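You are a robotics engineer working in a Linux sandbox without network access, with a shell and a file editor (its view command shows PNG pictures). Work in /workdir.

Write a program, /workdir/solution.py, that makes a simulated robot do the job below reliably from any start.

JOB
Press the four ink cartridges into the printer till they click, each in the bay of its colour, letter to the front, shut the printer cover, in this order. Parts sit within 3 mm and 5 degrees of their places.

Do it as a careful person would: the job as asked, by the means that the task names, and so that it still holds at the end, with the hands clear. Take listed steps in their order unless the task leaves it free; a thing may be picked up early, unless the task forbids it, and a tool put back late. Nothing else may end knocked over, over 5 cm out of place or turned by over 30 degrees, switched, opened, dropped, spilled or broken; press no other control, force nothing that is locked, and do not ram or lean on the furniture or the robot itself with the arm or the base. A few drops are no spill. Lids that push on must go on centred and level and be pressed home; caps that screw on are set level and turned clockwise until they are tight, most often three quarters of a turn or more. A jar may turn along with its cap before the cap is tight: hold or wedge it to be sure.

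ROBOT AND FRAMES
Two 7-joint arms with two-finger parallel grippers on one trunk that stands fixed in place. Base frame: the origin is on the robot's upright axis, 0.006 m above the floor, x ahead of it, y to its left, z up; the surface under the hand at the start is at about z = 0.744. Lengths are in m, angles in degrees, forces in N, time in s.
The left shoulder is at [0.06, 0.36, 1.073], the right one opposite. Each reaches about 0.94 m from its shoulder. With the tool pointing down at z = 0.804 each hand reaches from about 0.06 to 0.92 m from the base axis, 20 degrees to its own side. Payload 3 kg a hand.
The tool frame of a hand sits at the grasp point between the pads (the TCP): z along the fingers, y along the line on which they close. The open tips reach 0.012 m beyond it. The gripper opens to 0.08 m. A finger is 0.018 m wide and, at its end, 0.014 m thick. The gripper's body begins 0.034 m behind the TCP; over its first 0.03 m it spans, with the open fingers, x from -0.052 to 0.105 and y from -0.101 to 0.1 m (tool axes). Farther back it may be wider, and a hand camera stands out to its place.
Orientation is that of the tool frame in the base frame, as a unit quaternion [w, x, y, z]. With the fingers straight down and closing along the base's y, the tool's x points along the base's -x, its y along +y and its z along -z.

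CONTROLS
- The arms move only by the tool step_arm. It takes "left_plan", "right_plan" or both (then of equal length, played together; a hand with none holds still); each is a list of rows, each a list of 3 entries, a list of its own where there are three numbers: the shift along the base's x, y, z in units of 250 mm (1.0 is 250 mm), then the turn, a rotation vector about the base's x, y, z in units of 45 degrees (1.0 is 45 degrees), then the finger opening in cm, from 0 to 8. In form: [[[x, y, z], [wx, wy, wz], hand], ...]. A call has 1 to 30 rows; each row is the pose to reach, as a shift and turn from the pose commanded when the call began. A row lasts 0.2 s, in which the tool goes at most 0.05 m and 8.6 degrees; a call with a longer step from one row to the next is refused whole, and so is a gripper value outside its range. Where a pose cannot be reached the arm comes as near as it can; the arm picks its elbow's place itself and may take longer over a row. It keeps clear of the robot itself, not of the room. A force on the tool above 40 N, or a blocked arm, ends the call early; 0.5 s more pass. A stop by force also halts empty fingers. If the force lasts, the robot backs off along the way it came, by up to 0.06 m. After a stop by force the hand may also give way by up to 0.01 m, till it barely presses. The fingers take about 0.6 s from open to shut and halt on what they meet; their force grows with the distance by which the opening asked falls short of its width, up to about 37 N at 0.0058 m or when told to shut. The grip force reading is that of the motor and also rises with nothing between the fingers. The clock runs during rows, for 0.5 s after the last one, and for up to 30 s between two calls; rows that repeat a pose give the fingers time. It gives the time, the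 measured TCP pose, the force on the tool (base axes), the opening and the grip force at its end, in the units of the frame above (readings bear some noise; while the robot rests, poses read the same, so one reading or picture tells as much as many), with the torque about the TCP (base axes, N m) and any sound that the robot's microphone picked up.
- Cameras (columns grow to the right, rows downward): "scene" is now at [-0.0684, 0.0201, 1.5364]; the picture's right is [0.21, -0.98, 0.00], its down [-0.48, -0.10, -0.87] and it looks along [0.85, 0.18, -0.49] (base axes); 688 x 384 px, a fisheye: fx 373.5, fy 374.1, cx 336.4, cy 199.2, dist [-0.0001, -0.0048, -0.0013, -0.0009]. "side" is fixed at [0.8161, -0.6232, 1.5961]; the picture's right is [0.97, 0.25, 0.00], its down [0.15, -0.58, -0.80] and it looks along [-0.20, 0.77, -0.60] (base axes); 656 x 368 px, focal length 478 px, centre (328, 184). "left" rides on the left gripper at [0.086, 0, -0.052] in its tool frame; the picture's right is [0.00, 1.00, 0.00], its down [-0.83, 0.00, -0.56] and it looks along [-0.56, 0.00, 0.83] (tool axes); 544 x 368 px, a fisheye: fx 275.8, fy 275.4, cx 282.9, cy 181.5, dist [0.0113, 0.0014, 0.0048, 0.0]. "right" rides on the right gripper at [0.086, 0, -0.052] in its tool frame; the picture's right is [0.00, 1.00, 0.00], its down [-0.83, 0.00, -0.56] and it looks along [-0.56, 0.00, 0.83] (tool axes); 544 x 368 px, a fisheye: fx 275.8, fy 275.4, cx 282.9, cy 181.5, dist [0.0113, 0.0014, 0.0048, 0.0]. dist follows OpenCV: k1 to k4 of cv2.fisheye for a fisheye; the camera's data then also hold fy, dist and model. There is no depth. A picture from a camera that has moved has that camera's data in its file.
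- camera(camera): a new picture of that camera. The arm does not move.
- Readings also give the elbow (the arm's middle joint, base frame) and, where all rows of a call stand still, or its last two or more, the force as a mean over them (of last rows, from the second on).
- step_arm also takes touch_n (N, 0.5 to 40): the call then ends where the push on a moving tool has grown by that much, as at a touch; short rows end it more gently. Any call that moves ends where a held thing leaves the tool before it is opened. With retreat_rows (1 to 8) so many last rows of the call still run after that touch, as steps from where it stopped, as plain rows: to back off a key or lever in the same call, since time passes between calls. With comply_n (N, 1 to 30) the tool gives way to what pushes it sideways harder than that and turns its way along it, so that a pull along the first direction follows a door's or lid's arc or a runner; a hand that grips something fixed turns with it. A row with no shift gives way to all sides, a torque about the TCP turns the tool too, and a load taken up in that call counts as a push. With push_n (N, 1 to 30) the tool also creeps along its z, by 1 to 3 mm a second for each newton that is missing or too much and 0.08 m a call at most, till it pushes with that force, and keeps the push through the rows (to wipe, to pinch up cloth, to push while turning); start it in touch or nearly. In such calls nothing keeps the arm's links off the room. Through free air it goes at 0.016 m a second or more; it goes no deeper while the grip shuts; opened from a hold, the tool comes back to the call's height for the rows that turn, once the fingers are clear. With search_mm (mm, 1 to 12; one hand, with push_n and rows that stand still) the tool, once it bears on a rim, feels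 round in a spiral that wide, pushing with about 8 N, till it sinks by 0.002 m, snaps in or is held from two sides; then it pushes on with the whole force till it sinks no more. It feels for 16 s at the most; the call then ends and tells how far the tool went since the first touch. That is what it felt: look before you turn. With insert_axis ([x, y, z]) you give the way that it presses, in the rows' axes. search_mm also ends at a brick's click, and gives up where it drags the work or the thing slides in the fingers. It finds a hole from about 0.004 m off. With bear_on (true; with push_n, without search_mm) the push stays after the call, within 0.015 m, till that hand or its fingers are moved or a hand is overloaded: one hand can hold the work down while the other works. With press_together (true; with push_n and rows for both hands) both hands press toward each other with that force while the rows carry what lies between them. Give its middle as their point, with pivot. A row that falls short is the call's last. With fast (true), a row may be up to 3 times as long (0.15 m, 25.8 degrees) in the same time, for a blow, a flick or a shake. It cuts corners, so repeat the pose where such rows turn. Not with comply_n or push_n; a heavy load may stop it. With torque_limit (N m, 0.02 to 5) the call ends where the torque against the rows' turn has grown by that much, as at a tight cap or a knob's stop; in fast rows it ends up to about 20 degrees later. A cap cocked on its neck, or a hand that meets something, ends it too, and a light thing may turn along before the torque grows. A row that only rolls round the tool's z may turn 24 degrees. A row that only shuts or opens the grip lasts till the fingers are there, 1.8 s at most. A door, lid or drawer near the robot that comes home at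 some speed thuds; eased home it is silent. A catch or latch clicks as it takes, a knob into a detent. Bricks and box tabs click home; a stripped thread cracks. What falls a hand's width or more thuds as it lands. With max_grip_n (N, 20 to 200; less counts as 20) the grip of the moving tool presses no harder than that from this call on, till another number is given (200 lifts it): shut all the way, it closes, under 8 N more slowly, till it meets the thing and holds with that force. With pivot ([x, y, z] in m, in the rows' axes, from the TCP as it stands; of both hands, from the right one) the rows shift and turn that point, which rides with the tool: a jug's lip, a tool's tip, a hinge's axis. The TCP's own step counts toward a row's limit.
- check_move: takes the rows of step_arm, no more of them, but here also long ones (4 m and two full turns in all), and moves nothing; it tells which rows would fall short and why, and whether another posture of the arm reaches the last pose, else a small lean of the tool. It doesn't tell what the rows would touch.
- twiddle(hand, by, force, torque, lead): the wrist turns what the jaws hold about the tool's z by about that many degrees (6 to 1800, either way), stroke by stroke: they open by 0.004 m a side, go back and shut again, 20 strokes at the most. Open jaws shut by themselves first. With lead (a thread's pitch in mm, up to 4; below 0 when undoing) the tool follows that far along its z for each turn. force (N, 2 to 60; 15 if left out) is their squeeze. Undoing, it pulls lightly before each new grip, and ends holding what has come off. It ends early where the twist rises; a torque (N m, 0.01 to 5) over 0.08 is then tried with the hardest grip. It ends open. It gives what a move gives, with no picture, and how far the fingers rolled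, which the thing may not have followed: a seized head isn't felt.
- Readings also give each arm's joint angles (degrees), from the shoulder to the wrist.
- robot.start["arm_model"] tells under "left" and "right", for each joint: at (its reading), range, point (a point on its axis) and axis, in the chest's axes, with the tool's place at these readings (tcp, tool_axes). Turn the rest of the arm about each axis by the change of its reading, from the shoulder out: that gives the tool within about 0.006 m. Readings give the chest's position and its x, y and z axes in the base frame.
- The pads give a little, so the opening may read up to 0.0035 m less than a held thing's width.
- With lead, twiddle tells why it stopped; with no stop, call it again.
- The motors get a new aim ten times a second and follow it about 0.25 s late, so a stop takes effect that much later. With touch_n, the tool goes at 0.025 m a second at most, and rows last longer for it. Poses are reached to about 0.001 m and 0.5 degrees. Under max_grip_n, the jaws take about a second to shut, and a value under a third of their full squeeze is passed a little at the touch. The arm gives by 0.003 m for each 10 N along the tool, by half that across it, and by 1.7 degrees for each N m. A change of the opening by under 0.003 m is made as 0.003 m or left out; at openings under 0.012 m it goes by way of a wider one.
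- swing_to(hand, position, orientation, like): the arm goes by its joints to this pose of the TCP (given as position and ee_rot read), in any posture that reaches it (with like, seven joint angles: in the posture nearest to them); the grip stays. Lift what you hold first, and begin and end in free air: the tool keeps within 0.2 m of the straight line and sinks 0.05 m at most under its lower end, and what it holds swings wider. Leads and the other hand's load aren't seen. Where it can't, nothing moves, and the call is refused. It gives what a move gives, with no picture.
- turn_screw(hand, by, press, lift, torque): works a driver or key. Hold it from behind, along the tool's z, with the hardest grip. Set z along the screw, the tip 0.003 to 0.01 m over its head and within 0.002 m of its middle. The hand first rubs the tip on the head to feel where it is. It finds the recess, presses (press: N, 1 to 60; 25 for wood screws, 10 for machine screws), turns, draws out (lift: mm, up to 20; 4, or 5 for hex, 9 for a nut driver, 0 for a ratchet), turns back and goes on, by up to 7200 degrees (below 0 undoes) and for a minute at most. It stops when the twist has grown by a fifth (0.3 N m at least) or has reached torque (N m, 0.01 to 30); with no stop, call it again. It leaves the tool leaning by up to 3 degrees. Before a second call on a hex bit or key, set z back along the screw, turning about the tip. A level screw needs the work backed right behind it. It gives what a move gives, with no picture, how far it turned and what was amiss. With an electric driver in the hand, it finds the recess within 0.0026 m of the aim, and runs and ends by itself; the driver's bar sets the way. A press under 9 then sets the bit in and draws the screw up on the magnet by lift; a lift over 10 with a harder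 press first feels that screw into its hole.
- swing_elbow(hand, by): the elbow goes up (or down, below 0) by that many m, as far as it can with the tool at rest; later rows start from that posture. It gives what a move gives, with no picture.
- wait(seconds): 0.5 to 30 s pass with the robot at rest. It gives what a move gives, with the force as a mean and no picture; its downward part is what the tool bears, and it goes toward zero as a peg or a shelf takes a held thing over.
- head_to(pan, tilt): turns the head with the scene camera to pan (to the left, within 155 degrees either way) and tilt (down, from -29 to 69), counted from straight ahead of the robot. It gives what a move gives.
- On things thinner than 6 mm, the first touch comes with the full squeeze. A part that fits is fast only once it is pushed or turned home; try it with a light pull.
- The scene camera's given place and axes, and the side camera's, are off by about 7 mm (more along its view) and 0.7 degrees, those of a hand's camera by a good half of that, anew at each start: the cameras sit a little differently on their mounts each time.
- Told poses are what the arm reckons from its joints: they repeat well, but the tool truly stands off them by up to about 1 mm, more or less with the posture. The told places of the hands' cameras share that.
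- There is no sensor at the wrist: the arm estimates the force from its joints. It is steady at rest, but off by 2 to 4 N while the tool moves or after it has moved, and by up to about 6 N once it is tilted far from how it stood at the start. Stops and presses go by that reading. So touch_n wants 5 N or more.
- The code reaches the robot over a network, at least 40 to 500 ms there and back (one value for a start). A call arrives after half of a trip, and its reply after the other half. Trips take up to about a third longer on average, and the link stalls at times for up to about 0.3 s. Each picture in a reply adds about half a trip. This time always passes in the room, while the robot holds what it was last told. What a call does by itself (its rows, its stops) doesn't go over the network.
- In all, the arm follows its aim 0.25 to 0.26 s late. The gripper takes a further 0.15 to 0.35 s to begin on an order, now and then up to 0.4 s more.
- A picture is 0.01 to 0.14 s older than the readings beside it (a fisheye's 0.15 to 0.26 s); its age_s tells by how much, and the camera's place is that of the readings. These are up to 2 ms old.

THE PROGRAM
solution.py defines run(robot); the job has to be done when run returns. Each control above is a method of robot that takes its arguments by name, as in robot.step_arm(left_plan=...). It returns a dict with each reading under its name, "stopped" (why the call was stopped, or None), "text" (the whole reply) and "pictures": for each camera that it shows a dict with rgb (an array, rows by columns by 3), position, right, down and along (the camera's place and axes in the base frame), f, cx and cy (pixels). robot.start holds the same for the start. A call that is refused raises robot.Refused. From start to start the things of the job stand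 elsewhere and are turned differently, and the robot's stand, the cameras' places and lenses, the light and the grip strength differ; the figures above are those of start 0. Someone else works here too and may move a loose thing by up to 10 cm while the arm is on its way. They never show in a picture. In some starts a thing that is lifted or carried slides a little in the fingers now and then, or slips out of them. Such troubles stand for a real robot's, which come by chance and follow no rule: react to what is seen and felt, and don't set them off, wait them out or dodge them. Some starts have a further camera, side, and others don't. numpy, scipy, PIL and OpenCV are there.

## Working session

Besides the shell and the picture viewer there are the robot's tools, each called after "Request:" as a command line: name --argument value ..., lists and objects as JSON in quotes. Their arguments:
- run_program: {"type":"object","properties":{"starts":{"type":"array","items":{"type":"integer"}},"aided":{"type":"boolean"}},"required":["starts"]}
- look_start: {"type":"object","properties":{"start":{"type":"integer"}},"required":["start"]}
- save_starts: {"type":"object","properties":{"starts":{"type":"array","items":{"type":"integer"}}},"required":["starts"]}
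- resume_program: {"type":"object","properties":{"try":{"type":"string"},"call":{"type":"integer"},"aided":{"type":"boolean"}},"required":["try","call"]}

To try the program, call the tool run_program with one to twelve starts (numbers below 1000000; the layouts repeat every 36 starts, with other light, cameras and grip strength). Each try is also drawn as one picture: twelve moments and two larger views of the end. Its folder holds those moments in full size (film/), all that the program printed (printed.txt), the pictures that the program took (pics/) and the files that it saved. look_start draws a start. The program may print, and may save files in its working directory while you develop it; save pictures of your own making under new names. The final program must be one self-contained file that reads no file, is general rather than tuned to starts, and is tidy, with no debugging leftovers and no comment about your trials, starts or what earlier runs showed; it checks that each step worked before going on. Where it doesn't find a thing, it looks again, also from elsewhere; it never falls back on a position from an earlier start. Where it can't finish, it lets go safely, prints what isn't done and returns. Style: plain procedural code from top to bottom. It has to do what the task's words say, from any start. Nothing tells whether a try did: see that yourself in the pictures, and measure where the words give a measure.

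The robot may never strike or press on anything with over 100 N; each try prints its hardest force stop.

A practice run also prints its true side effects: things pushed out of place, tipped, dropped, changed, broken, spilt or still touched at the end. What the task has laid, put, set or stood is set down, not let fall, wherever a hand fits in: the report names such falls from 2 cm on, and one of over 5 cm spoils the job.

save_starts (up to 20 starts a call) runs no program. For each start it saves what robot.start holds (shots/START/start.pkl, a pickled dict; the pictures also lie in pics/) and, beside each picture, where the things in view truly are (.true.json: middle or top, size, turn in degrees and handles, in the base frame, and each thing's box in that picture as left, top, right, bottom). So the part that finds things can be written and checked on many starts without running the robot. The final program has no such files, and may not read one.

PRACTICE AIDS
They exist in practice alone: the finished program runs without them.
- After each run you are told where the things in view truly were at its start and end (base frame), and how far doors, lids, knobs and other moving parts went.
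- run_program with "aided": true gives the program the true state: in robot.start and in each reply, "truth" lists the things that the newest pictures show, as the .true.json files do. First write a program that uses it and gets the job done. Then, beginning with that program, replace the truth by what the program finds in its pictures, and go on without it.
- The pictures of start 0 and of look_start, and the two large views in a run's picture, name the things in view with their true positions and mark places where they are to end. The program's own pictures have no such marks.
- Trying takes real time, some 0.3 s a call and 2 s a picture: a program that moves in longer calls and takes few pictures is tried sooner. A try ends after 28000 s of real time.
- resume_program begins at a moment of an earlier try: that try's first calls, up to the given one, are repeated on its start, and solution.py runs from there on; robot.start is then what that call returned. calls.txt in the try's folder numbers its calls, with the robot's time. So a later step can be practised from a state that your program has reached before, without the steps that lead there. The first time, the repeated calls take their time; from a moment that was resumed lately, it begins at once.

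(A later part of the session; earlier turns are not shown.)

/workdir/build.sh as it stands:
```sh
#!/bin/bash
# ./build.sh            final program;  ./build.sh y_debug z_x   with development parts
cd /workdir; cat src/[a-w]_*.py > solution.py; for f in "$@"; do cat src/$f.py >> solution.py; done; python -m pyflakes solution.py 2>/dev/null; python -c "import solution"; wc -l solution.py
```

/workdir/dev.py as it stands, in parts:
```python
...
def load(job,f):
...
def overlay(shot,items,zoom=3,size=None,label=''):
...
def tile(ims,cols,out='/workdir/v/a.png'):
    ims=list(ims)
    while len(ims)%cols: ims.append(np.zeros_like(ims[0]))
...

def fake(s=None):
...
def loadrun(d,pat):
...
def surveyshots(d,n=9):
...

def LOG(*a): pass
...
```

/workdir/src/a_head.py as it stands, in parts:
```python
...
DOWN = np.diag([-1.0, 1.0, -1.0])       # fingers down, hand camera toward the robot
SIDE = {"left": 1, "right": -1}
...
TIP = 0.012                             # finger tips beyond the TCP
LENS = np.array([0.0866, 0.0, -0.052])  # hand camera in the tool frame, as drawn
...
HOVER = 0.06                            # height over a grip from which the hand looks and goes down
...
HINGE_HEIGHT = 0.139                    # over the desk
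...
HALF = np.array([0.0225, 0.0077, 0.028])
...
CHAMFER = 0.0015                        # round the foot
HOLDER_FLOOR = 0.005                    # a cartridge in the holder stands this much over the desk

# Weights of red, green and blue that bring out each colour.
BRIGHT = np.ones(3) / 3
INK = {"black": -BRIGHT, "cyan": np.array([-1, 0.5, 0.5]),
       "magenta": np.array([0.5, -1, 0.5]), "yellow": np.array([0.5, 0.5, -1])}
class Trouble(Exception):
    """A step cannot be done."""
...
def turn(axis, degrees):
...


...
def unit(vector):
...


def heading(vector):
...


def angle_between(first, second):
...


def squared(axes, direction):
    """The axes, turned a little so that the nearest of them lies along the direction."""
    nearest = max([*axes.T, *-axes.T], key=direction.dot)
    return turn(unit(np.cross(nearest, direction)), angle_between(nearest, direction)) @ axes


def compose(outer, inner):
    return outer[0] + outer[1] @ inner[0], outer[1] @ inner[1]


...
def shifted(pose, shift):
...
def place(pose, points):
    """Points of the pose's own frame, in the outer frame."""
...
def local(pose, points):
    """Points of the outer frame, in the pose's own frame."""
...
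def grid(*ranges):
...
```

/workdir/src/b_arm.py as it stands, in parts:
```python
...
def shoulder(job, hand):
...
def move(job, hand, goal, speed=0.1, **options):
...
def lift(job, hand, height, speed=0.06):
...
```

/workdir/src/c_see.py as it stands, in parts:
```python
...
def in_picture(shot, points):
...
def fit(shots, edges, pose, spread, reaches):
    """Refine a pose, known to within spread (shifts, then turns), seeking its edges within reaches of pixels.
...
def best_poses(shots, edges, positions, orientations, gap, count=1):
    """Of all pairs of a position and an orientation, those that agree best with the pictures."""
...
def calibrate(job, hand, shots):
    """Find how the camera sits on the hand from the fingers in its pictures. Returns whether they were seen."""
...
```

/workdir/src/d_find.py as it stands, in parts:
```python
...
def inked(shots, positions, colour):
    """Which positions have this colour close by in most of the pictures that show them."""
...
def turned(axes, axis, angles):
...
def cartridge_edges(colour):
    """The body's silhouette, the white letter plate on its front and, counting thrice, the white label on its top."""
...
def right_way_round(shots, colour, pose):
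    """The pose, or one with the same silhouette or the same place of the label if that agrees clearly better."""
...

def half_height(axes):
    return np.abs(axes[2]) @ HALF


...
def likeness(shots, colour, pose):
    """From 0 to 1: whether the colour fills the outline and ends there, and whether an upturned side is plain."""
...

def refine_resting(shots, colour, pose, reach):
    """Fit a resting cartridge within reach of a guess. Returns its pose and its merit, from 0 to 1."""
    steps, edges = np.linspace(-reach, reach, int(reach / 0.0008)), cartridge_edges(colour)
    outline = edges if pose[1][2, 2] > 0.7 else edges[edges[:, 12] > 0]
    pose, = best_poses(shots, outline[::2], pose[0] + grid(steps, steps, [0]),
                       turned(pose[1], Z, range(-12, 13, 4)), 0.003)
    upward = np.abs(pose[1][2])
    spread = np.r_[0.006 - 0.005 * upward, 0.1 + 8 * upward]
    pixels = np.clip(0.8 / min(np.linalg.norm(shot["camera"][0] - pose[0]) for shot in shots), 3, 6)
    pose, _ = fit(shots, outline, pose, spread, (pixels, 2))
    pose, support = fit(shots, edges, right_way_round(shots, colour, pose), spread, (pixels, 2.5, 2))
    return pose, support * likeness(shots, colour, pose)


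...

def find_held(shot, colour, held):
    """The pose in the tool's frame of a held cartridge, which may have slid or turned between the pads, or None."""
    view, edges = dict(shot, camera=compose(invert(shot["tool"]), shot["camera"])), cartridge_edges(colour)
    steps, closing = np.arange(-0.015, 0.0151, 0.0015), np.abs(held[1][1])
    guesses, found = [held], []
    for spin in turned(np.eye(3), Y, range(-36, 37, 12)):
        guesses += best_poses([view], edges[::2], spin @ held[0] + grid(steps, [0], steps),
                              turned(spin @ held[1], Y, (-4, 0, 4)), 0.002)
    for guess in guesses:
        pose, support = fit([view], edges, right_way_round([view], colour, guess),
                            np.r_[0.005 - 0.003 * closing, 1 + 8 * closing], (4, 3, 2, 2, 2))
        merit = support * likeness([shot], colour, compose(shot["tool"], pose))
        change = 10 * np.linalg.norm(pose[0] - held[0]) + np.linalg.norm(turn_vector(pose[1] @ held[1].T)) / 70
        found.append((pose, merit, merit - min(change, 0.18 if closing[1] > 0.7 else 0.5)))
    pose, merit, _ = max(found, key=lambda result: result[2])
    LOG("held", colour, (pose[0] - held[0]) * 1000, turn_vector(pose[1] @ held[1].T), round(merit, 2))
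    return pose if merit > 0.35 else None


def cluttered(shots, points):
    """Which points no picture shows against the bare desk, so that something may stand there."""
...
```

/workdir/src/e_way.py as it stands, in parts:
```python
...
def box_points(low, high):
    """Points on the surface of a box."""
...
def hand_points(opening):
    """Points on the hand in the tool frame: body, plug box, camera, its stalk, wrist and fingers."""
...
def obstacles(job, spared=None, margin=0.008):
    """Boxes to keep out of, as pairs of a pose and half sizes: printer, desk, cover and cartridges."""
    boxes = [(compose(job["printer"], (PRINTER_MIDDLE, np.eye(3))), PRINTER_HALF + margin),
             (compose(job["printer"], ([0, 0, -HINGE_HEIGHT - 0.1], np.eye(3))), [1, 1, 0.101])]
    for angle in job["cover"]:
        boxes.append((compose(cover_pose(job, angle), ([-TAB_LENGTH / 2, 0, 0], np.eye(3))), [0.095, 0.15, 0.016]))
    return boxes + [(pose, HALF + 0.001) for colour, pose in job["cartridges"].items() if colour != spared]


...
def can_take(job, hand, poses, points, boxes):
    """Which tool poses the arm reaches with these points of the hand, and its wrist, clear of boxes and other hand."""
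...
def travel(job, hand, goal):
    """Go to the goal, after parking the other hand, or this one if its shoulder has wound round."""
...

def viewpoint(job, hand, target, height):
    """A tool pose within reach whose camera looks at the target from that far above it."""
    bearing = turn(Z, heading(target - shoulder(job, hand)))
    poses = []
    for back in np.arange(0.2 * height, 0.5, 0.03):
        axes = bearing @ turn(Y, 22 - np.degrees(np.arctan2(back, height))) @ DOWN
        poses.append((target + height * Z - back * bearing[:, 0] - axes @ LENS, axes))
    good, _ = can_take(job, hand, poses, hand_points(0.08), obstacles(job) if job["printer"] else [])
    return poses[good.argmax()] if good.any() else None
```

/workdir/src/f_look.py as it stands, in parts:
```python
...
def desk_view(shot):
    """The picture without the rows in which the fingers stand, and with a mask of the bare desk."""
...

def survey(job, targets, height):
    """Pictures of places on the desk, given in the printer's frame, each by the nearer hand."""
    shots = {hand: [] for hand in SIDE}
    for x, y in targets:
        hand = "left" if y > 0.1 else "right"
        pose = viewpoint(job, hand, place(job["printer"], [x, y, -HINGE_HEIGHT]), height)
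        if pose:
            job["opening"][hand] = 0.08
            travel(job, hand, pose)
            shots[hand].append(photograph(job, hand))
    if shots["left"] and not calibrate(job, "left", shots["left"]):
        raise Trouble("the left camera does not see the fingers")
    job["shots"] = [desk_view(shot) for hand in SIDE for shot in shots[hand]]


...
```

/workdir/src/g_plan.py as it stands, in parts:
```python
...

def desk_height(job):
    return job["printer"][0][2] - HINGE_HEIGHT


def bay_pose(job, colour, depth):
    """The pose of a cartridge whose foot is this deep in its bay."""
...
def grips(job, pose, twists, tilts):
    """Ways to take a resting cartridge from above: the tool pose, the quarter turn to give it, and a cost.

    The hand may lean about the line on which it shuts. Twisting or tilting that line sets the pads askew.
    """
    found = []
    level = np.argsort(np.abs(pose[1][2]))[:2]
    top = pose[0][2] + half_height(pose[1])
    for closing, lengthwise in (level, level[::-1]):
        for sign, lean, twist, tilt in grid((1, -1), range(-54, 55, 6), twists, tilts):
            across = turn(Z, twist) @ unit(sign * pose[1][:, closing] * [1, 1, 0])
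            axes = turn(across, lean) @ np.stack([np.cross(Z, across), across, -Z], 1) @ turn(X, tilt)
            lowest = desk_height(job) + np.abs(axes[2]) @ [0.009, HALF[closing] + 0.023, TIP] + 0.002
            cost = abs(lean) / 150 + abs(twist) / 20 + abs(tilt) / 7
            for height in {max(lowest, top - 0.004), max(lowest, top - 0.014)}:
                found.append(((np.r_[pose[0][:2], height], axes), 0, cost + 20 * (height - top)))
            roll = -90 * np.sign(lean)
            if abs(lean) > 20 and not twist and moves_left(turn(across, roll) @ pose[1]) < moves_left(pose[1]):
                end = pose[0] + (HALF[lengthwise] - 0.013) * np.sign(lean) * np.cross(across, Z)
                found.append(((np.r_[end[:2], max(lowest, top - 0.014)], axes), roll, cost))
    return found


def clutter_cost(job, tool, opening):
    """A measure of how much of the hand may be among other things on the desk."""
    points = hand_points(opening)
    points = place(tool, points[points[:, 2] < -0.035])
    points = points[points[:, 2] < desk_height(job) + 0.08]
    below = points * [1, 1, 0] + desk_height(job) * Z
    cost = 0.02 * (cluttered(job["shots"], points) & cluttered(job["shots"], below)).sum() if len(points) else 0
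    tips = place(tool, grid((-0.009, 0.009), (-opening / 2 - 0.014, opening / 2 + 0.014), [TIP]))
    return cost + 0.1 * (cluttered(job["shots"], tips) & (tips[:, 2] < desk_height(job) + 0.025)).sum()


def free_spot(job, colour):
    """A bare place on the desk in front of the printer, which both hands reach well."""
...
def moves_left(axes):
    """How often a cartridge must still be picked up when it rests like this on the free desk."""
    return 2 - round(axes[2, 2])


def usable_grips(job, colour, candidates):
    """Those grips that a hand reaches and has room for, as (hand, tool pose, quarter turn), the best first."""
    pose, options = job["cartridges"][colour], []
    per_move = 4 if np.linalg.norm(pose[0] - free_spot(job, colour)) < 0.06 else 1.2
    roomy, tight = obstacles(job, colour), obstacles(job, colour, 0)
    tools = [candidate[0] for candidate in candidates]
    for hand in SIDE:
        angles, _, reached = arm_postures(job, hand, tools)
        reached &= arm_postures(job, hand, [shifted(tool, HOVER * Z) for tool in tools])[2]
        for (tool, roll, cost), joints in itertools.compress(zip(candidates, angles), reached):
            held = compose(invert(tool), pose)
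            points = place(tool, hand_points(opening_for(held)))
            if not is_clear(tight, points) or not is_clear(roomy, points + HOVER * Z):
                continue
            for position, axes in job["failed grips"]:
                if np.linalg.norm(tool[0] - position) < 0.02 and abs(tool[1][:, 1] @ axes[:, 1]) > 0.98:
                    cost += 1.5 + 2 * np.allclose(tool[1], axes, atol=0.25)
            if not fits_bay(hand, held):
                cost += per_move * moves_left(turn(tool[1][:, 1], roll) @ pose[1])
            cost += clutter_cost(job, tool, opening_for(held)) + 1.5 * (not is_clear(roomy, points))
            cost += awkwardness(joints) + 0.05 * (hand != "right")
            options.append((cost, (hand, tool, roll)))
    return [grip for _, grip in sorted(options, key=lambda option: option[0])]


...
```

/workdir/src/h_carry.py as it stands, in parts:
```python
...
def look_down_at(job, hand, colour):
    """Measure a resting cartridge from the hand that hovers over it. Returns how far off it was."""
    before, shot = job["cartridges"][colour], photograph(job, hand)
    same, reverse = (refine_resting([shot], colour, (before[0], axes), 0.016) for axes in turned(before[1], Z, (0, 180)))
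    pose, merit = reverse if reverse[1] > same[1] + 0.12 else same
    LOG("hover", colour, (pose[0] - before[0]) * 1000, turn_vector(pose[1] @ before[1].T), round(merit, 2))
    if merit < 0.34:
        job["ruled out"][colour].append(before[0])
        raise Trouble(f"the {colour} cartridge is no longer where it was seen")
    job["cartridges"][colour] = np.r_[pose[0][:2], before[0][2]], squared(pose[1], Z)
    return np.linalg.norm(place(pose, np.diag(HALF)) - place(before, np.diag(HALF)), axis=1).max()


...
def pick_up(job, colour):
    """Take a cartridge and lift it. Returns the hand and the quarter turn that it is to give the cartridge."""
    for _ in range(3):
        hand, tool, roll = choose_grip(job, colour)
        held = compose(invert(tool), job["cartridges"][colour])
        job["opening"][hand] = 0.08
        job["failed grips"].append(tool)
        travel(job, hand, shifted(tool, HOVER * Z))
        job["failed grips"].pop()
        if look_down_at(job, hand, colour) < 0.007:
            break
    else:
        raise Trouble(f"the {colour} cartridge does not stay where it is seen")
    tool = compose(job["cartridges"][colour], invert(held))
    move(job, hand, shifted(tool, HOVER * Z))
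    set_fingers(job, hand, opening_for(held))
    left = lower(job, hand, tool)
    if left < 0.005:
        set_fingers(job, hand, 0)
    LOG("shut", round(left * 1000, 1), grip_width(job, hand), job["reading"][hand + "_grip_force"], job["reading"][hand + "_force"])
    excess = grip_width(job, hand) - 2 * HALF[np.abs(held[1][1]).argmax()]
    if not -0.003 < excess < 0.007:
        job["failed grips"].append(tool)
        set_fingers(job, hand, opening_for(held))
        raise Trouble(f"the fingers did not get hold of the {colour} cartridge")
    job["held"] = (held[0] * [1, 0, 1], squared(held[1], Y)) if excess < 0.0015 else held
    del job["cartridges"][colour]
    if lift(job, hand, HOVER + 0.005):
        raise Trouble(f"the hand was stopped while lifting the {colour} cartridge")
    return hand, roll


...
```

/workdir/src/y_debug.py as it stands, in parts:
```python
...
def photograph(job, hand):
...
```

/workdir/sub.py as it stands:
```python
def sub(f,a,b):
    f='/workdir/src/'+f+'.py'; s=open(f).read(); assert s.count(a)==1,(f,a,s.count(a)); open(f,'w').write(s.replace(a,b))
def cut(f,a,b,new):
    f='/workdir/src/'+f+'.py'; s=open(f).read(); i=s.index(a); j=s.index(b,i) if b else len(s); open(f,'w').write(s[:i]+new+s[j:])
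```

```bash
cd /workdir && python - <<'E'
from sub import *
cut('d_find','def refine_resting','def find_held','''def outline_edges(colour, pose):
    """The edges that place a cartridge before it is known which way round it lies."""
    edges = cartridge_edges(colour)
    return edges if pose[1][2, 2] > 0.7 else edges[edges[:, 12] > 0]


def refine_resting(shots, colour, pose, reach):
    """Fit a cartridge within reach of a guess of known height and slant. Returns its pose and a merit from 0 to 1."""
    steps, outline = np.linspace(-reach, reach, int(reach / 0.0008)), outline_edges(colour, pose)
    pose, = best_poses(shots, outline[::2], pose[0] + grid(steps, steps, [0]),
                       turned(pose[1], Z, range(-12, 13, 4)), 0.003)
    upward = pose[1][2] ** 2
    spread = np.r_[0.006 - 0.005 * upward, 0.1 + 8 * upward]
    pixels = np.clip(0.8 / min(np.linalg.norm(shot["camera"][0] - pose[0]) for shot in shots), 3, 6)
    pose, _ = fit(shots, outline, pose, spread, (pixels, 2))
    pose, support = fit(shots, cartridge_edges(colour), right_way_round(shots, colour, pose), spread, (pixels, 2.5, 2))
    return pose, support * likeness(shots, colour, pose)


def refine_propped(shots, colour, pose):
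    """The same for a cartridge that may lie on something or lean against it, at any height and slant."""
    outline = outline_edges(colour, pose)
    for step in (0.005, 0.005, 0.003, 0.002):
        slants = [turn(axis, 2500 * step) @ pose[1] for axis in grid(*[(-1, 0, 1)] * 3)]
        pose, = best_poses(shots, outline[::2], pose[0] + 0.7 * step * grid(*[range(-2, 3)] * 3), slants, step)
    pose, _ = fit(shots, outline, pose, [0.005] * 3 + [8] * 3, (3, 2, 2))
    return refine_resting(shots, colour, pose, 0.0025)


def find_cartridge(job, colour):
    """The likeliest pose of a cartridge that rests anywhere on the desk or in the holder, and its merit."""
    spots = grid(np.arange(-0.46, 0.2, 0.005), np.arange(-0.36, 0.7, 0.005), [-HINGE_HEIGHT])
    spots = place(job["printer"], spots[(spots[:, 0] < -0.16) | (np.abs(spots[:, 1]) > 0.18)])
    for position in [pose[0] for pose in job["cartridges"].values()] + job["ruled out"][colour]:
        spots = spots[np.linalg.norm((spots - position)[:, :2], axis=1) > 0.014]
    shots, edges, found = job["shots"], cartridge_edges(colour), []
    for rest, raised, trust in ((np.eye(3), 0.7 * HOLDER_FLOOR, 1), (turn(X, 90), 0, 1), (turn(X, 90), HOLDER_TOP, 0.9),
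                                (turn(Y, 90), 0, 0.7), (turn(X, 180), 0, 0.7)):
        middles = spots + (half_height(rest) + raised) * Z
        for guess in best_poses(shots, edges[::3], middles[inked(shots, middles, colour)],
                                turned(rest, Z, range(0, 360, 15)), 0.005, 3):
            pose, merit = refine_resting(shots, colour, guess, 0.005)
            found.append((pose, trust * merit))
    job["dev"] = list(found); job["dev2"] = []
    for guess, _ in sorted(found, key=lambda result: -result[1])[:4]:
        pose, merit = refine_propped(shots, colour, guess)
        found.append((pose, 0.8 * merit)); job["dev2"].append((pose, merit))
    LOG("found", colour, *[(np.round(local(job["printer"], p[0]) * 1000).tolist(), round(float(m), 2)) for p, m in sorted(found, key=lambda r: -r[1])[:2]])
    return max(found, key=lambda result: result[1], default=(None, 0.0))


''')
sub('a_head','''stands this much over the desk
''','''stands this much over the desk
HOLDER_TOP = 0.018
''')
E
cat > t26.py <<'E'
# t26 run:start:pic,pic,pic[:colours] -> level vs propped fits
from dev import *
ims=[]
for a in sys.argv[1:]:
    r,s,ps,*cs=a.split(':'); L=[loadrun(f'runs/{r}_start{s}',f'{int(n):02d}_*')[0] for n in ps.split(',')]
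    job=L[-1]['job']; job['mount']=dict(job['mount']); calibrate(job,'left',[x for x in L if x['hand']=='left']); job['shots']=[desk_view(x) for x in L]; job['cartridges']={}
    for c in reversed(INK):
        if c in job['seated'] or (cs and c[0] not in cs[0]): continue
        t0=time.time(); best=find_cartridge(job,c); out=[]
        for fo in (job['dev'],job['dev2']):
            if not fo: continue
            p,m=max(fo,key=lambda x:x[1]); out.append(f"{np.round(local(job['printer'],p[0])*1000).astype(int)} low {1000*(p[0][2]-half_height(p[1])-desk_height(job)):.0f} up {p[1][2]} m {m:.2f}")
        print(r,s,c[0],*out,f'{time.time()-t0:.0f}s',sep=' | ')
        job['cartridges'][c]=best[0]
        ims+=[overlay(sh,[(best[0],cartridge_edges(c))],2,(200,200),f'{s}{c[0]}') for sh in sorted(job['shots'],key=lambda sh:-in_picture(sh,place(best[0],box_points(-HALF,HALF))).mean())[:3]]
tile(ims,6)
E
OMP_NUM_THREADS=1 python t26.py 016:34:11,12,13 016:34:7,8,9 016:5:3,4,5
```

```text
016 | 34 | y | [-172  398 -130] low 2 up [ 0. -1.  0.] m 0.71 | [-171  398 -123] low 1 up [-0.34 -0.94  0.01] m 0.70 | 2s
016 | 34 | m | [-116  308 -112] low 19 up [ 0. -1. -0.] m 0.69 | [-116  308 -112] low 17 up [ 0.04 -1.    0.04] m 0.71 | 2s
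016 | 34 | c | [ -79  242 -108] low 3 up [-0. -0.  1.] m 0.37 | [ -83  248 -101] low 8 up [-0.01 -0.19  0.98] m 0.80 | 3s
016 | 34 | b | [-227  193 -111] low 0 up [0. 0. 1.] m 0.88 | [-227  193 -111] low -1 up [0.02 0.01 1.  ] m 0.89 | 19s
016 | 34 | y | [-171  398 -130] low 1 up [ 0. -1. -0.] m 0.69 | [-171  399 -124] low -1 up [-0.32 -0.94 -0.07] m 0.64 | 2s
016 | 34 | m | [-102  283 -107] low 4 up [-0. -0.  1.] m 0.83 | [-102  283 -107] low 4 up [-0. -0.  1.] m 0.83 | 3s
016 | 34 | c | [ -85  252 -108] low 3 up [0. 0. 1.] m 0.63 | [ -84  251 -108] low 3 up [0.01 0.05 1.  ] m 0.69 | 3s
016 | 34 | b | [-227  193 -111] low -0 up [0. 0. 1.] m 0.86 | [-228  193 -112] low -2 up [0.02 0.01 1.  ] m 0.90 | 19s
016 | 5 | y | [-143  387 -130] low 2 up [-0. -1. -0.] m 0.61 | [-143  386 -127] low -5 up [-0.28 -0.95 -0.12] m 0.52 | 2s
016 | 5 | m | [-134  261 -106] low 5 up [-0. -0.  1.] m 0.79 | [-135  261 -106] low 5 up [-0.02 -0.    1.  ] m 0.80 | 3s
016 | 5 | c | [-133  225 -106] low 5 up [0. 0. 1.] m 0.79 | [-132  225 -106] low 5 up [-0.01  0.02  1.  ] m 0.82 | 3s
016 | 5 | b | [-135  297 -106] low 5 up [0. 0. 1.] m 0.64 | [-135  296 -106] low 5 up [-0.01  0.06  1.  ] m 0.61 | 20s
```

View /workdir/v/a.png

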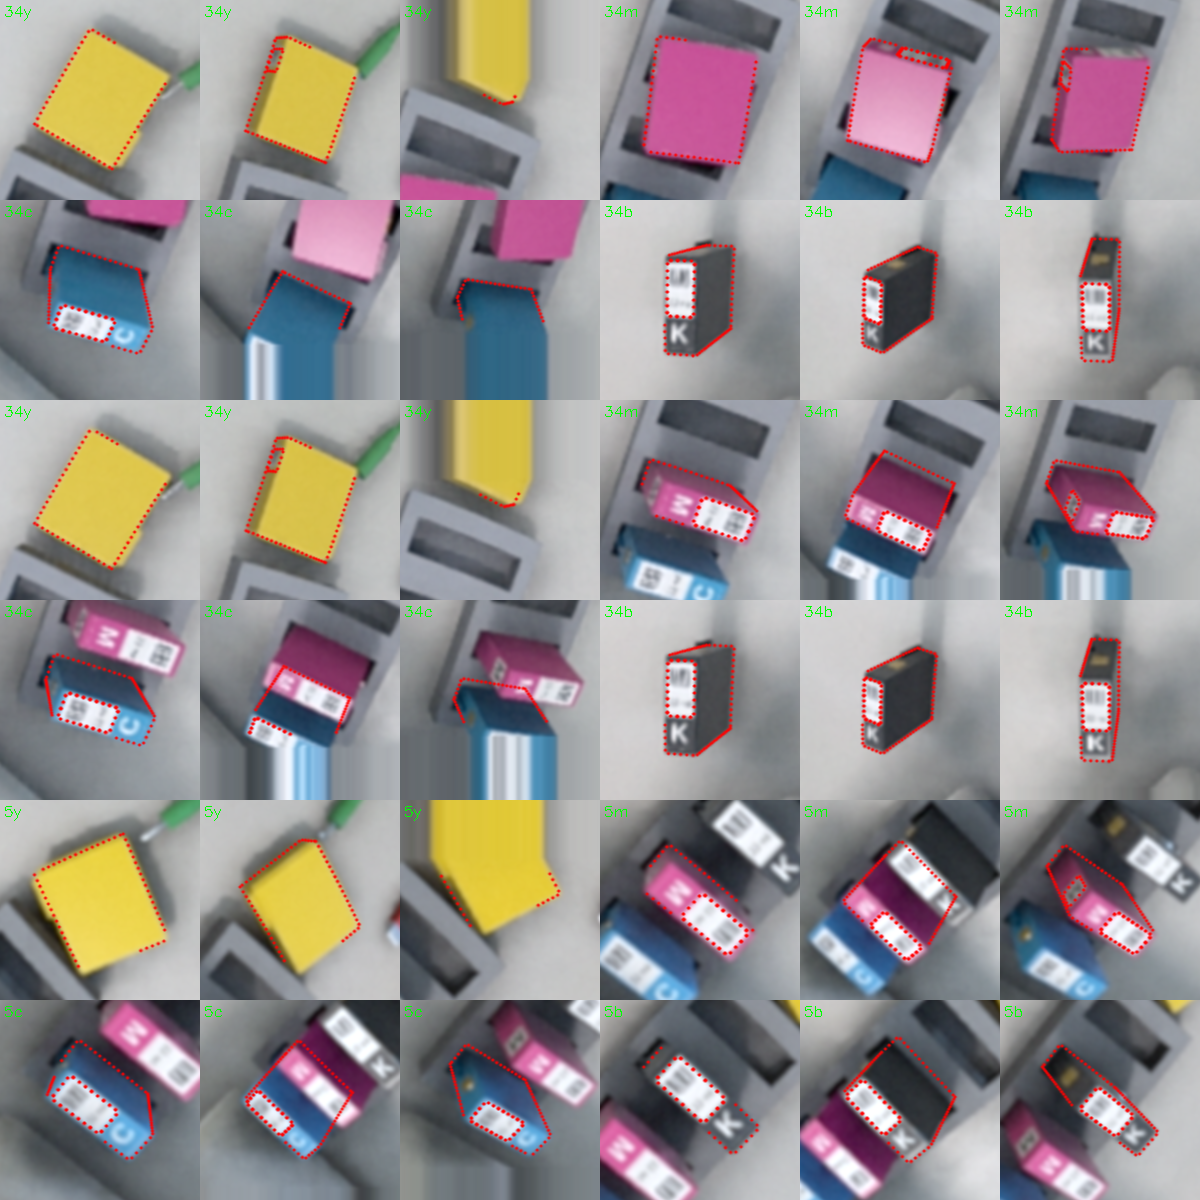

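```bash
cd /workdir; ls runs/009_start20 runs/009_start20/film | tr '\n' ' '; python - <<'E'
from dev import *
a=loadrun('runs/016_start34','0[12]_*'); b=loadrun('runs/016_start5','*cover*')[:1]+loadrun('runs/009_start20','*')[-1:]
tile([overlay(s,[],1.5) for s in a+b],2)
E
```

```text
runs/009_start20: 00_find_printer.pkl 01_find_printer.pkl 02_find_printer.pkl 03_survey.pkl 04_survey.pkl 05_survey.pkl 06_look_down_at.pkl 07_look_in_hand.pkl 08_look_in_hand.pkl 09_look_down_at.pkl calls.txt film film.png log.txt pics printed.txt solution.py  runs/009_start20/film: 00_0s.png 01_11s.png 02_16s.png 03_30s.png 04_57s.png 05_69s.png 06_77s.png 07_88s.png 08_93s.png 09_109s.png 10_118s.png 11_130s.png 
```

View /workdir/v/a.png

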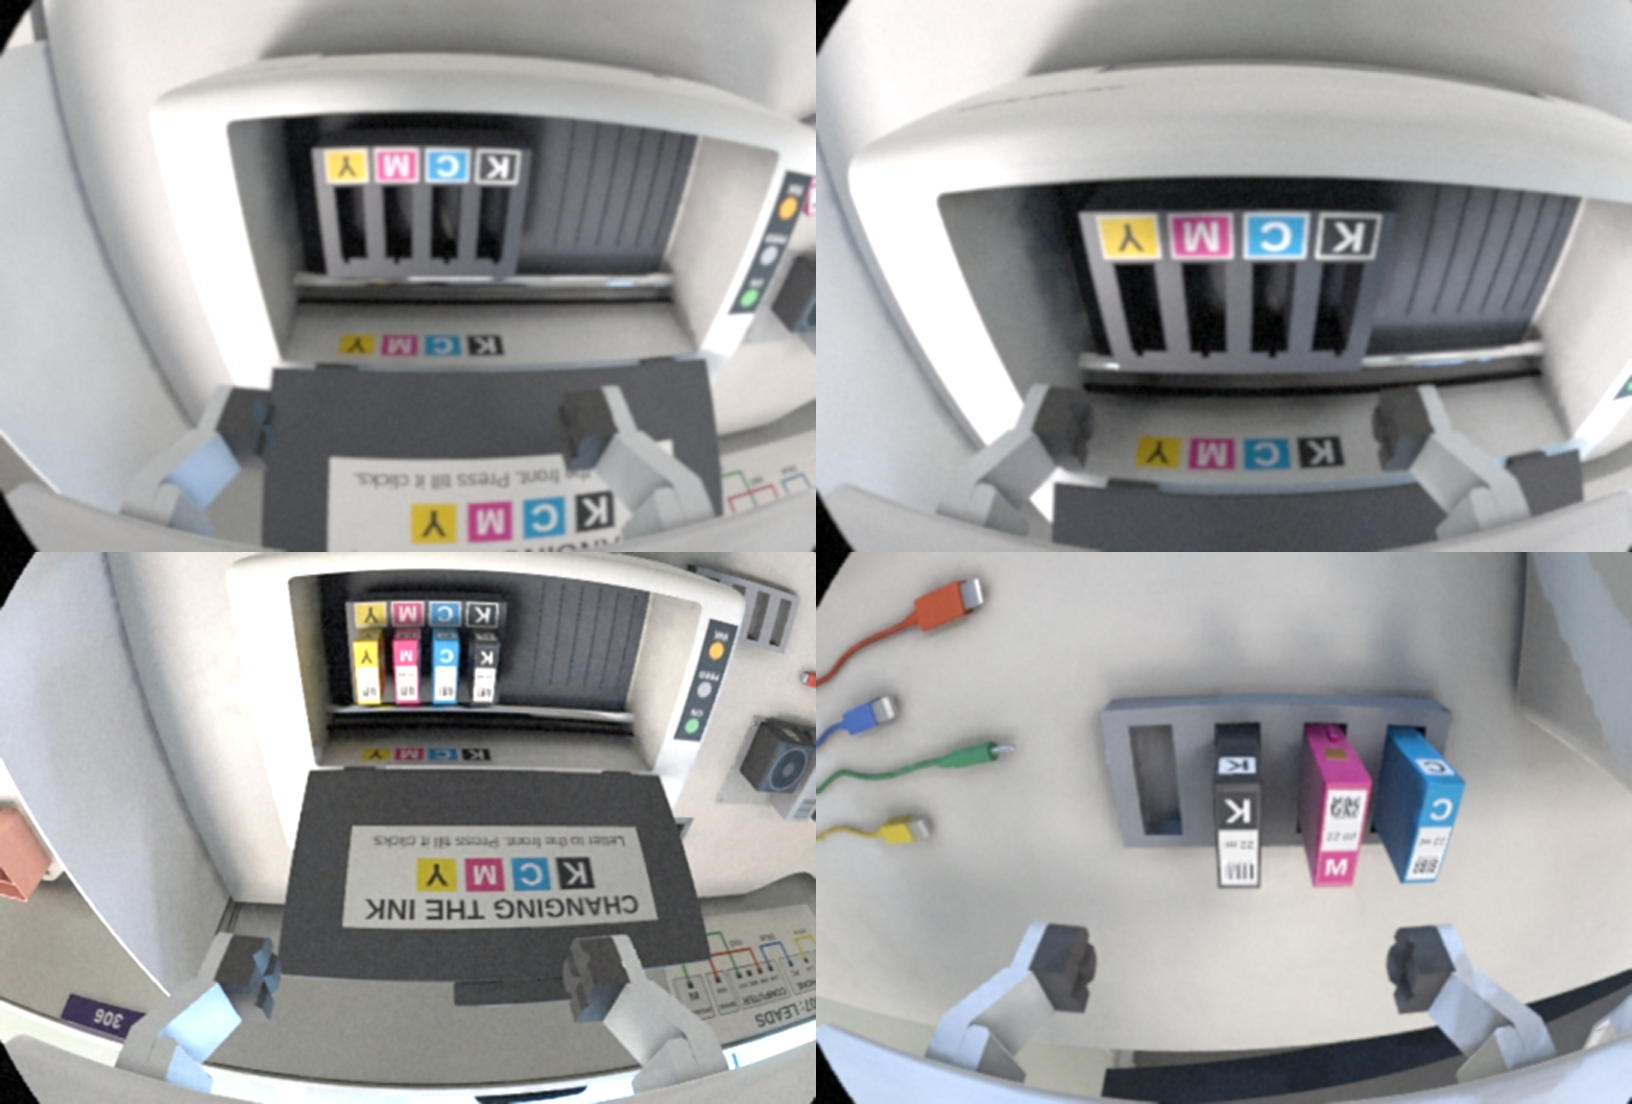

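```bash
cd /workdir && python - <<'E'
from sub import *
cut('a_head','def squared','def compose','''def nearest_axis(axes, direction):
    return max([*axes.T, *-axes.T], key=direction.dot)


def squared(axes, direction):
    """The axes, turned a little so that the nearest of them lies along the direction."""
    nearest = nearest_axis(axes, direction)
    return turn(unit(np.cross(nearest, direction)), angle_between(nearest, direction)) @ axes


''')
cut('d_find','    shots, edges, found = job["shots"], cartridge_edges(colour), []\n    for rest, raised','def find_held','''    shots, edges, found = job["shots"], cartridge_edges(colour), []
    for rest, raised, trust in ((np.eye(3), 0.7 * HOLDER_FLOOR, 1), (turn(X, 90), 0, 1), (turn(X, 90), HOLDER_TOP, 0.9),
                                (turn(Y, 90), 0, 0.7), (turn(X, 180), 0, 0.7)):
        middles = spots + (half_height(rest) + raised) * Z
        for guess in best_poses(shots, edges[::3], middles[inked(shots, middles, colour)],
                                turned(rest, Z, range(0, 360, 15)), 0.005, 3):
            pose, merit = refine_resting(shots, colour, guess, 0.005)
            found.append((shifted(pose, (guess[0] - pose[0]) * Z * abs(rest[2, 1])), trust * merit, trust))
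    job["dev"] = [r[:2] for r in found]; job["dev2"] = []
    if all(merit < 0.6 for _, merit, _ in found):
        for guess, _, trust in sorted(found, key=lambda result: -result[1])[:8]:
            pose, merit = refine_propped(shots, colour, guess)
            if -0.005 < pose[0][2] - half_height(pose[1]) - desk_height(job) < 0.025:
                found.append((pose, 0.85 * trust * merit)); job["dev2"].append((pose, merit))
    LOG("found", colour, *[(np.round(local(job["printer"], r[0][0]) * 1000).tolist(), r[0][1][2].round(2).tolist(), round(float(r[1]), 2)) for r in sorted(found, key=lambda r: -r[1])[:1]])
    return max(found, key=lambda result: result[1], default=(None, 0.0))[:2]


''')
sub('g_plan','''def desk_height(job):
    return job["printer"][0][2] - HINGE_HEIGHT


''','')
sub('d_find','''def half_height(axes):''','''def desk_height(job):
    return job["printer"][0][2] - HINGE_HEIGHT


def half_height(axes):''')
cut('e_way','def viewpoint',None,'''def viewpoint(job, hand, target, height, slant=(0.2, 0)):
    """A tool pose within reach whose camera sees the target from that far above it, slanting back and aside, or None."""
    bearing = turn(Z, heading(target - shoulder(job, hand)))
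    poses = []
    for share, back in grid((1, 0.6), np.arange(slant[0] * height, 0.5, 0.03)):
        axes = bearing @ turn(Y, 22 - np.degrees(np.arctan2(back, height))) @ DOWN
        poses.append((target + bearing @ [-back, share * slant[1] * height, height] - axes @ LENS, axes))
    good, _ = can_take(job, hand, poses, hand_points(0.08), obstacles(job) if job["printer"] else [])
    return poses[good.argmax()] if good.any() else None
''')
sub('e_way','''printer, desk, cover and cartridges."""''','''printer, desk, its screen, cover and cartridges."""''')
sub('e_way','''[1, 1, 0.101])]''','''[1, 1, 0.101]),
             (compose(job["printer"], ([0.1, -0.41, -HINGE_HEIGHT], np.eye(3))), [0.4, 0.03, 0.21])]''')
cut('f_look','def survey',None,'''def survey(job, targets, height, slants=((0.2, 0),)):
    """Pictures of places on the desk, given in the printer's frame, each by the nearer hand."""
    shots = {hand: [] for hand in SIDE}
    for (x, y), slant in itertools.product(targets, slants):
        hand = "left" if y > 0.1 else "right"
        pose = viewpoint(job, hand, place(job["printer"], [x, y, -HINGE_HEIGHT]), height, slant)
        if pose:
            job["opening"][hand] = 0.08
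            travel(job, hand, pose)
            shots[hand].append(photograph(job, hand))
    if shots["left"] and not calibrate(job, "left", shots["left"]):
        raise Trouble("the left camera does not see the fingers")
    return [desk_view(shot) for hand in SIDE for shot in shots[hand]]


def look_for(job, colours):
    """Find these cartridges, looking from ever more places. A doubtful find counts only for want of a better one."""
    near = [(-0.12, 0.23), (-0.12, 0.4), (-0.25, 0.27)]
    wide = [(-0.05, -0.28), (-0.36, -0.22), (-0.34, 0.0), (-0.38, 0.2), (-0.38, 0.42), (-0.36, 0.6),
            (-0.12, 0.55), (-0.16, 0.32), (0.08, 0.3)]
    doubtful = {}
    for targets, height in ((near, 0.28), (wide, 0.32)):
        missing = [colour for colour in reversed(colours) if colour not in job["cartridges"]]
        if missing:
            job["shots"] = survey(job, targets, height)
        for colour in missing:
            pose, merit = find_cartridge(job, colour)
            if merit > 0.22 and (merit < 0.52 or nearest_axis(pose[1], Z)[2] < 0.997):
                job["shots"] += survey(job, [local(job["printer"], pose[0])[:2]], 0.23, ((0.2, 0.7), (0.9, 0), (0.2, -0.7)))
                pose, merit = find_cartridge(job, colour)
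            if merit > 0.34:
                (job["cartridges"] if merit > 0.48 else doubtful)[colour] = pose
    job["cartridges"] = doubtful | job["cartridges"]
''')
cut('g_plan','    found = []\n    level = np','def clutter_cost','''    found, up = [], nearest_axis(pose[1], Z)
    level, top = np.argsort(np.abs(pose[1][2]))[:2], np.abs(up @ pose[1]) @ HALF
    for closing, lengthwise in (level, level[::-1]):
        for sign, lean, twist, tilt in grid((1, -1), range(-54, 55, 6), twists, tilts):
            across = turn(up, twist) @ pose[1][:, closing] * sign
            axes = turn(across, lean) @ np.stack([np.cross(up, across), across, -up], 1) @ turn(X, tilt)
            fingers = np.array([0.009, HALF[closing] + 0.023, TIP])
            lowest = 0.002 + max(np.abs(up @ axes) @ fingers - top,
                                 (np.abs(axes[2]) @ fingers + desk_height(job) - pose[0][2]) / up[2])
            cost = abs(lean) / 150 + abs(twist) / 20 + abs(tilt) / 7 + abs(across[2])
            for height in {max(lowest, top - 0.004), max(lowest, top - 0.014)}:
                found.append(((pose[0] + height * up, axes), 0, cost + 20 * (height - top)))
            roll = -90 * np.sign(lean)
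            if abs(lean) > 20 and not twist and moves_left(turn(across, roll) @ pose[1]) < moves_left(pose[1]):
                end = pose[0] + (HALF[lengthwise] - 0.013) * np.sign(lean) * np.cross(across, up)
                found.append(((end + max(lowest, top - 0.014) * up, axes), roll, cost))
    return found


def hover_shift(job, colour):
    """The way from a grip on a resting cartridge to where the hand hovers over it."""
    return HOVER * nearest_axis(job["cartridges"][colour][1], Z)


''')
sub('g_plan','return 2 - round(axes[2, 2])','return 2 - round(squared(axes, Z)[2, 2])')
sub('g_plan','pose, options = job["cartridges"][colour], []','pose, hover, options = job["cartridges"][colour], hover_shift(job, colour), []')
sub('g_plan','[shifted(tool, HOVER * Z) for tool in tools]','[shifted(tool, hover) for tool in tools]')
sub('g_plan','points + HOVER * Z','points + hover')
sub('g_plan','shifted(tool, HOVER * Z)','shifted(tool, hover_shift(job, colour))')
sub('h_carry','travel(job, hand, shifted(tool, HOVER * Z))','travel(job, hand, shifted(tool, hover_shift(job, colour)))')
sub('h_carry','''    move(job, hand, shifted(tool, HOVER * Z))
''','''    over = shifted(tool, hover_shift(job, colour))
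    move(job, hand, over)
''')
sub('h_carry','if lift(job, hand, HOVER + 0.005):','if move(job, hand, shifted(over, 0.005 * Z), 0.06):')
sub('h_carry','''    same, reverse = (refine_resting([shot], colour, (before[0], axes), 0.016) for axes in turned(before[1], Z, (0, 180)))
''','''    same, reverse = (refine_resting([shot], colour, (before[0], axes), 0.016)
                     for axes in turned(before[1], nearest_axis(before[1], Z), (0, 180)))
''')
sub('h_carry','before[0][2]], squared(pose[1], Z)','before[0][2]], pose[1]')
E
./build.sh y_debug; OMP_NUM_THREADS=1 python sim1.py 16 7 & OMP_NUM_THREADS=1 python sim1.py 34 5; wait
```

```text
1227 solution.py
16 | y Ry+0 | m Ry-0 | c Ry+12 | b Lx-12d(0.4) Rx-0d Rx+0d Rx-0d Rx+0d 5
34 | b Ry+0 | m Lx-0d Ry+0 | c Lx-6d Ry+0 | y Lx+0d(0.2) Rx+48rd(2.1) Ry-0 6
7 | b Ry+0 | m Lx-0d Ry+0 | c Lx-18d(0.2) Ry-0 | y Lz-12d(0.4) Lx+48rd(1.5) Ry+0 5
5 | b Ry-0 | m Lx+0d Ry+0 | c Lx-18d(0.2) Ry-0 | y Rx-30rd(0.7) Ry-0 5
```

```bash
cd /workdir && cat > t27.py <<'E'
from dev import *
import dev
F={**pickle.load(open('v/founda.pkl','rb')),**pickle.load(open('v/foundb.pkl','rb'))}
ims=[]
for s,c in ((16,'black'),(34,'yellow'),(7,'yellow')):
  for run in ('008','016' if s!=7 else '014'):
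    j2,shots=surveyshots(f'runs/{run}_start{s}',9 if run=='008' else 3); job=fake(s); job['shots']=shots; job['cartridges']={c:F[s,c]}
    sp=free_spot(job,c); print(s,run,len(shots),sp,local(job['printer'],sp),job['printer'][0],heading(job['printer'][1][:,0]).round())
    g=grid(np.arange(0.9,0.1,-0.004),np.arange(0.5,-0.5,-0.004),[job['desk']+0.01]); m=cluttered(shots,g).reshape(200,-1)
    im=np.dstack([np.where(m,60,220)]*3).astype(np.uint8); cv2.circle(im,(int((0.5-sp[1])/.004),int((0.9-sp[0])/.004)),4,(255,0,0),-1); ims.append(im)
tile(ims,6)
E
python t27.py
```

```text
16 008 3 [ 0.45 -0.01  0.75] [-0.34  0.24 -0.14] [ 0.77 -0.27  0.89] -5.0Traceback (most recent call last):
  File "/workdir/t27.py", line 9, in <module>
    g=grid(np.arange(0.9,0.1,-0.004),np.arange(0.5,-0.5,-0.004),[job['desk']+0.01]); m=cluttered(shots,g).reshape(200,-1)
                                                                                       ~~~~~~~~~^^^^^^^^^
  File "/workdir/src/d_find.py", line 191, in cluttered
    free |= sample(shot["bare"], project(shot, points)[None])[0] > 0.5
            ~~~~~~^^^^^^^^^^^^^^^^^^^^^^^^^^^^^^^^^^^^^^^^^^^
  File "/workdir/src/c_see.py", line 29, in sample
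    return cv2.remap(image, pixels.astype(np.float32), None, cv2.INTER_LINEAR, borderValue=(outside,) * 3)
           ~~~~~~~~~^^^^^^^^^^^^^^^^^^^^^^^^^^^^^^^^^^^^^^^^^^^^^^^^^^^^^^^^^^^^^^^^^^^^^^^^^^^^^^^^^^^^^^
cv2.error: OpenCV(4.12.0) /io/opencv/modules/imgproc/src/imgwarp.cpp:1713: error: (-215:Assertion failed) dst.cols < SHRT_MAX && dst.rows < SHRT_MAX && src.cols < SHRT_MAX && src.rows < SHRT_MAX in function 'remap'
```

View /workdir/v/a.png

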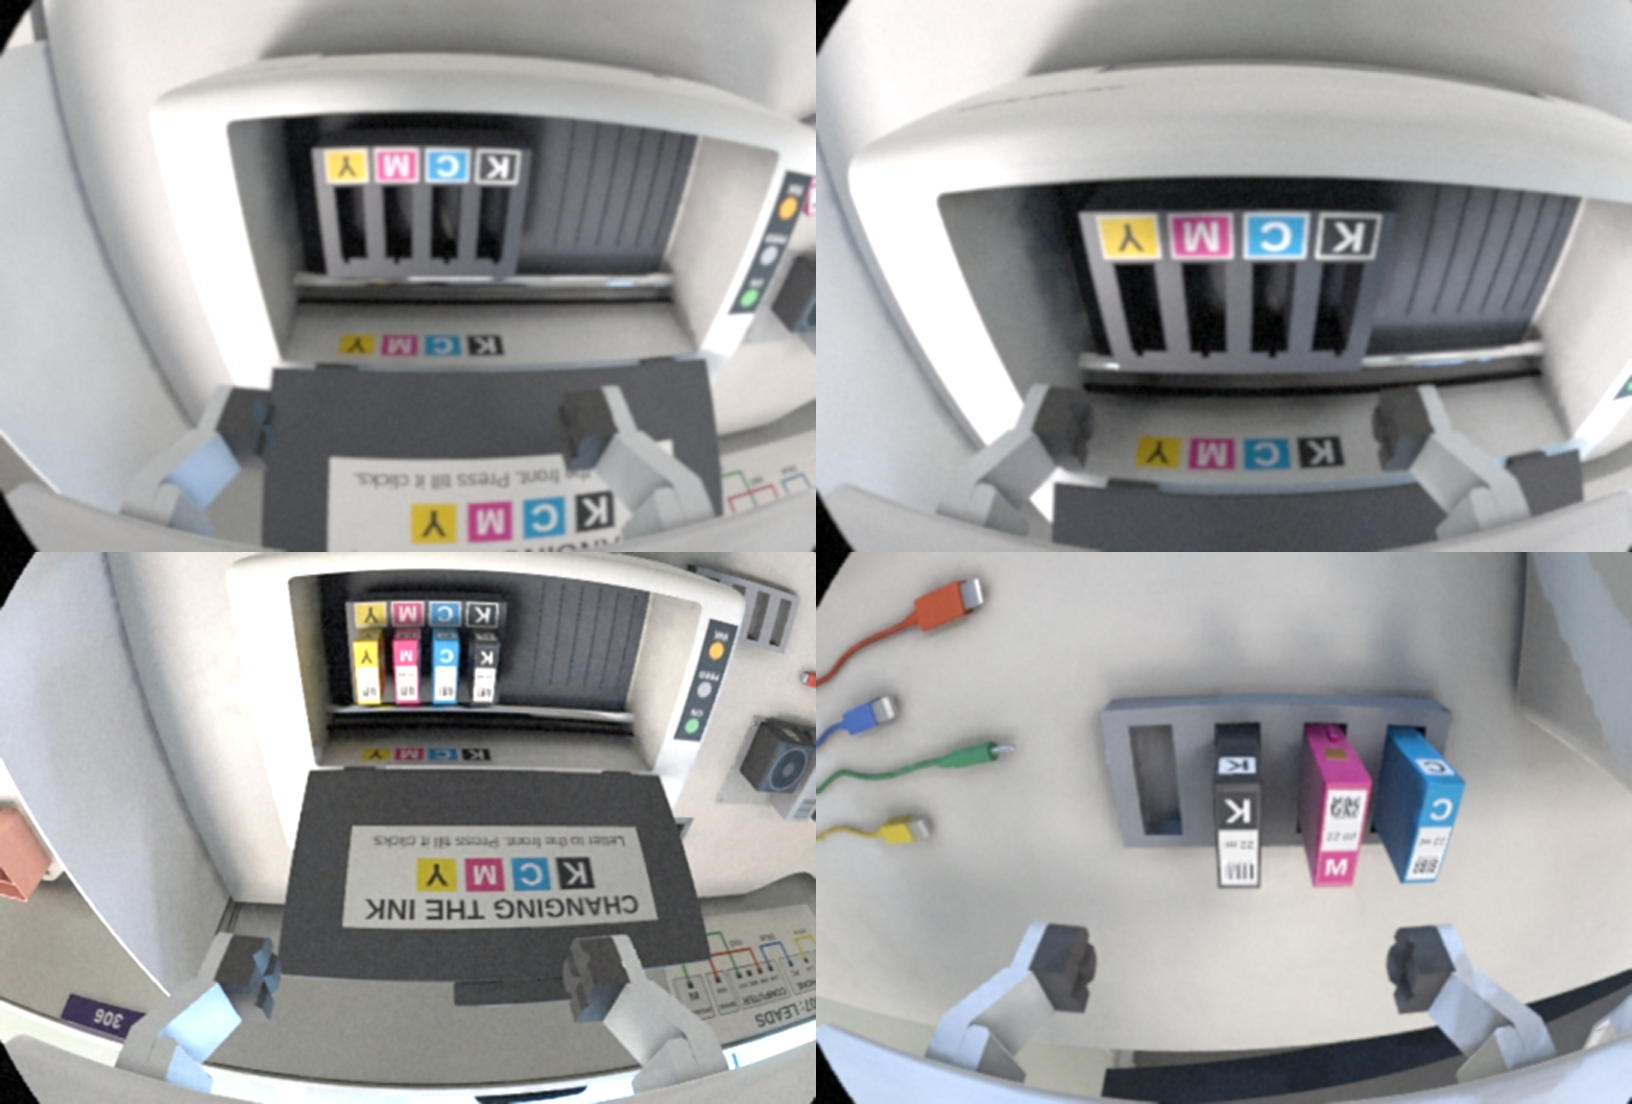

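```bash
cd /workdir && sed -i 's/np.arange(0.9,0.1,-0.004),np.arange(0.5,-0.5,-0.004)/np.arange(0.9,0.1,-0.005),np.arange(0.5,-0.5,-0.005)/; s/reshape(200,-1)/reshape(160,-1)/; s/\/.004/\/.005/g' t27.py && python t27.py
```

```text
16 008 3 [ 0.45 -0.01  0.75] [-0.34  0.24 -0.14] [ 0.77 -0.27  0.89] -5.0
16 016 3 [ 0.44 -0.05  0.75] [-0.34  0.2  -0.14] [ 0.77 -0.27  0.89] -5.0
34 008 3 [ 0.46 -0.04  0.74] [-0.34  0.28 -0.14] [ 0.85 -0.24  0.88] 12.0
34 016 3 [ 0.5  -0.03  0.74] [-0.3   0.28 -0.14] [ 0.85 -0.24  0.88] 12.0
7 008 3 [0.46 0.   0.75] [-0.36  0.2  -0.14] [ 0.78 -0.26  0.89] -10.0
7 014 3 [ 0.48 -0.02  0.75] [-0.34  0.18 -0.14] [ 0.78 -0.26  0.89] -10.0
```

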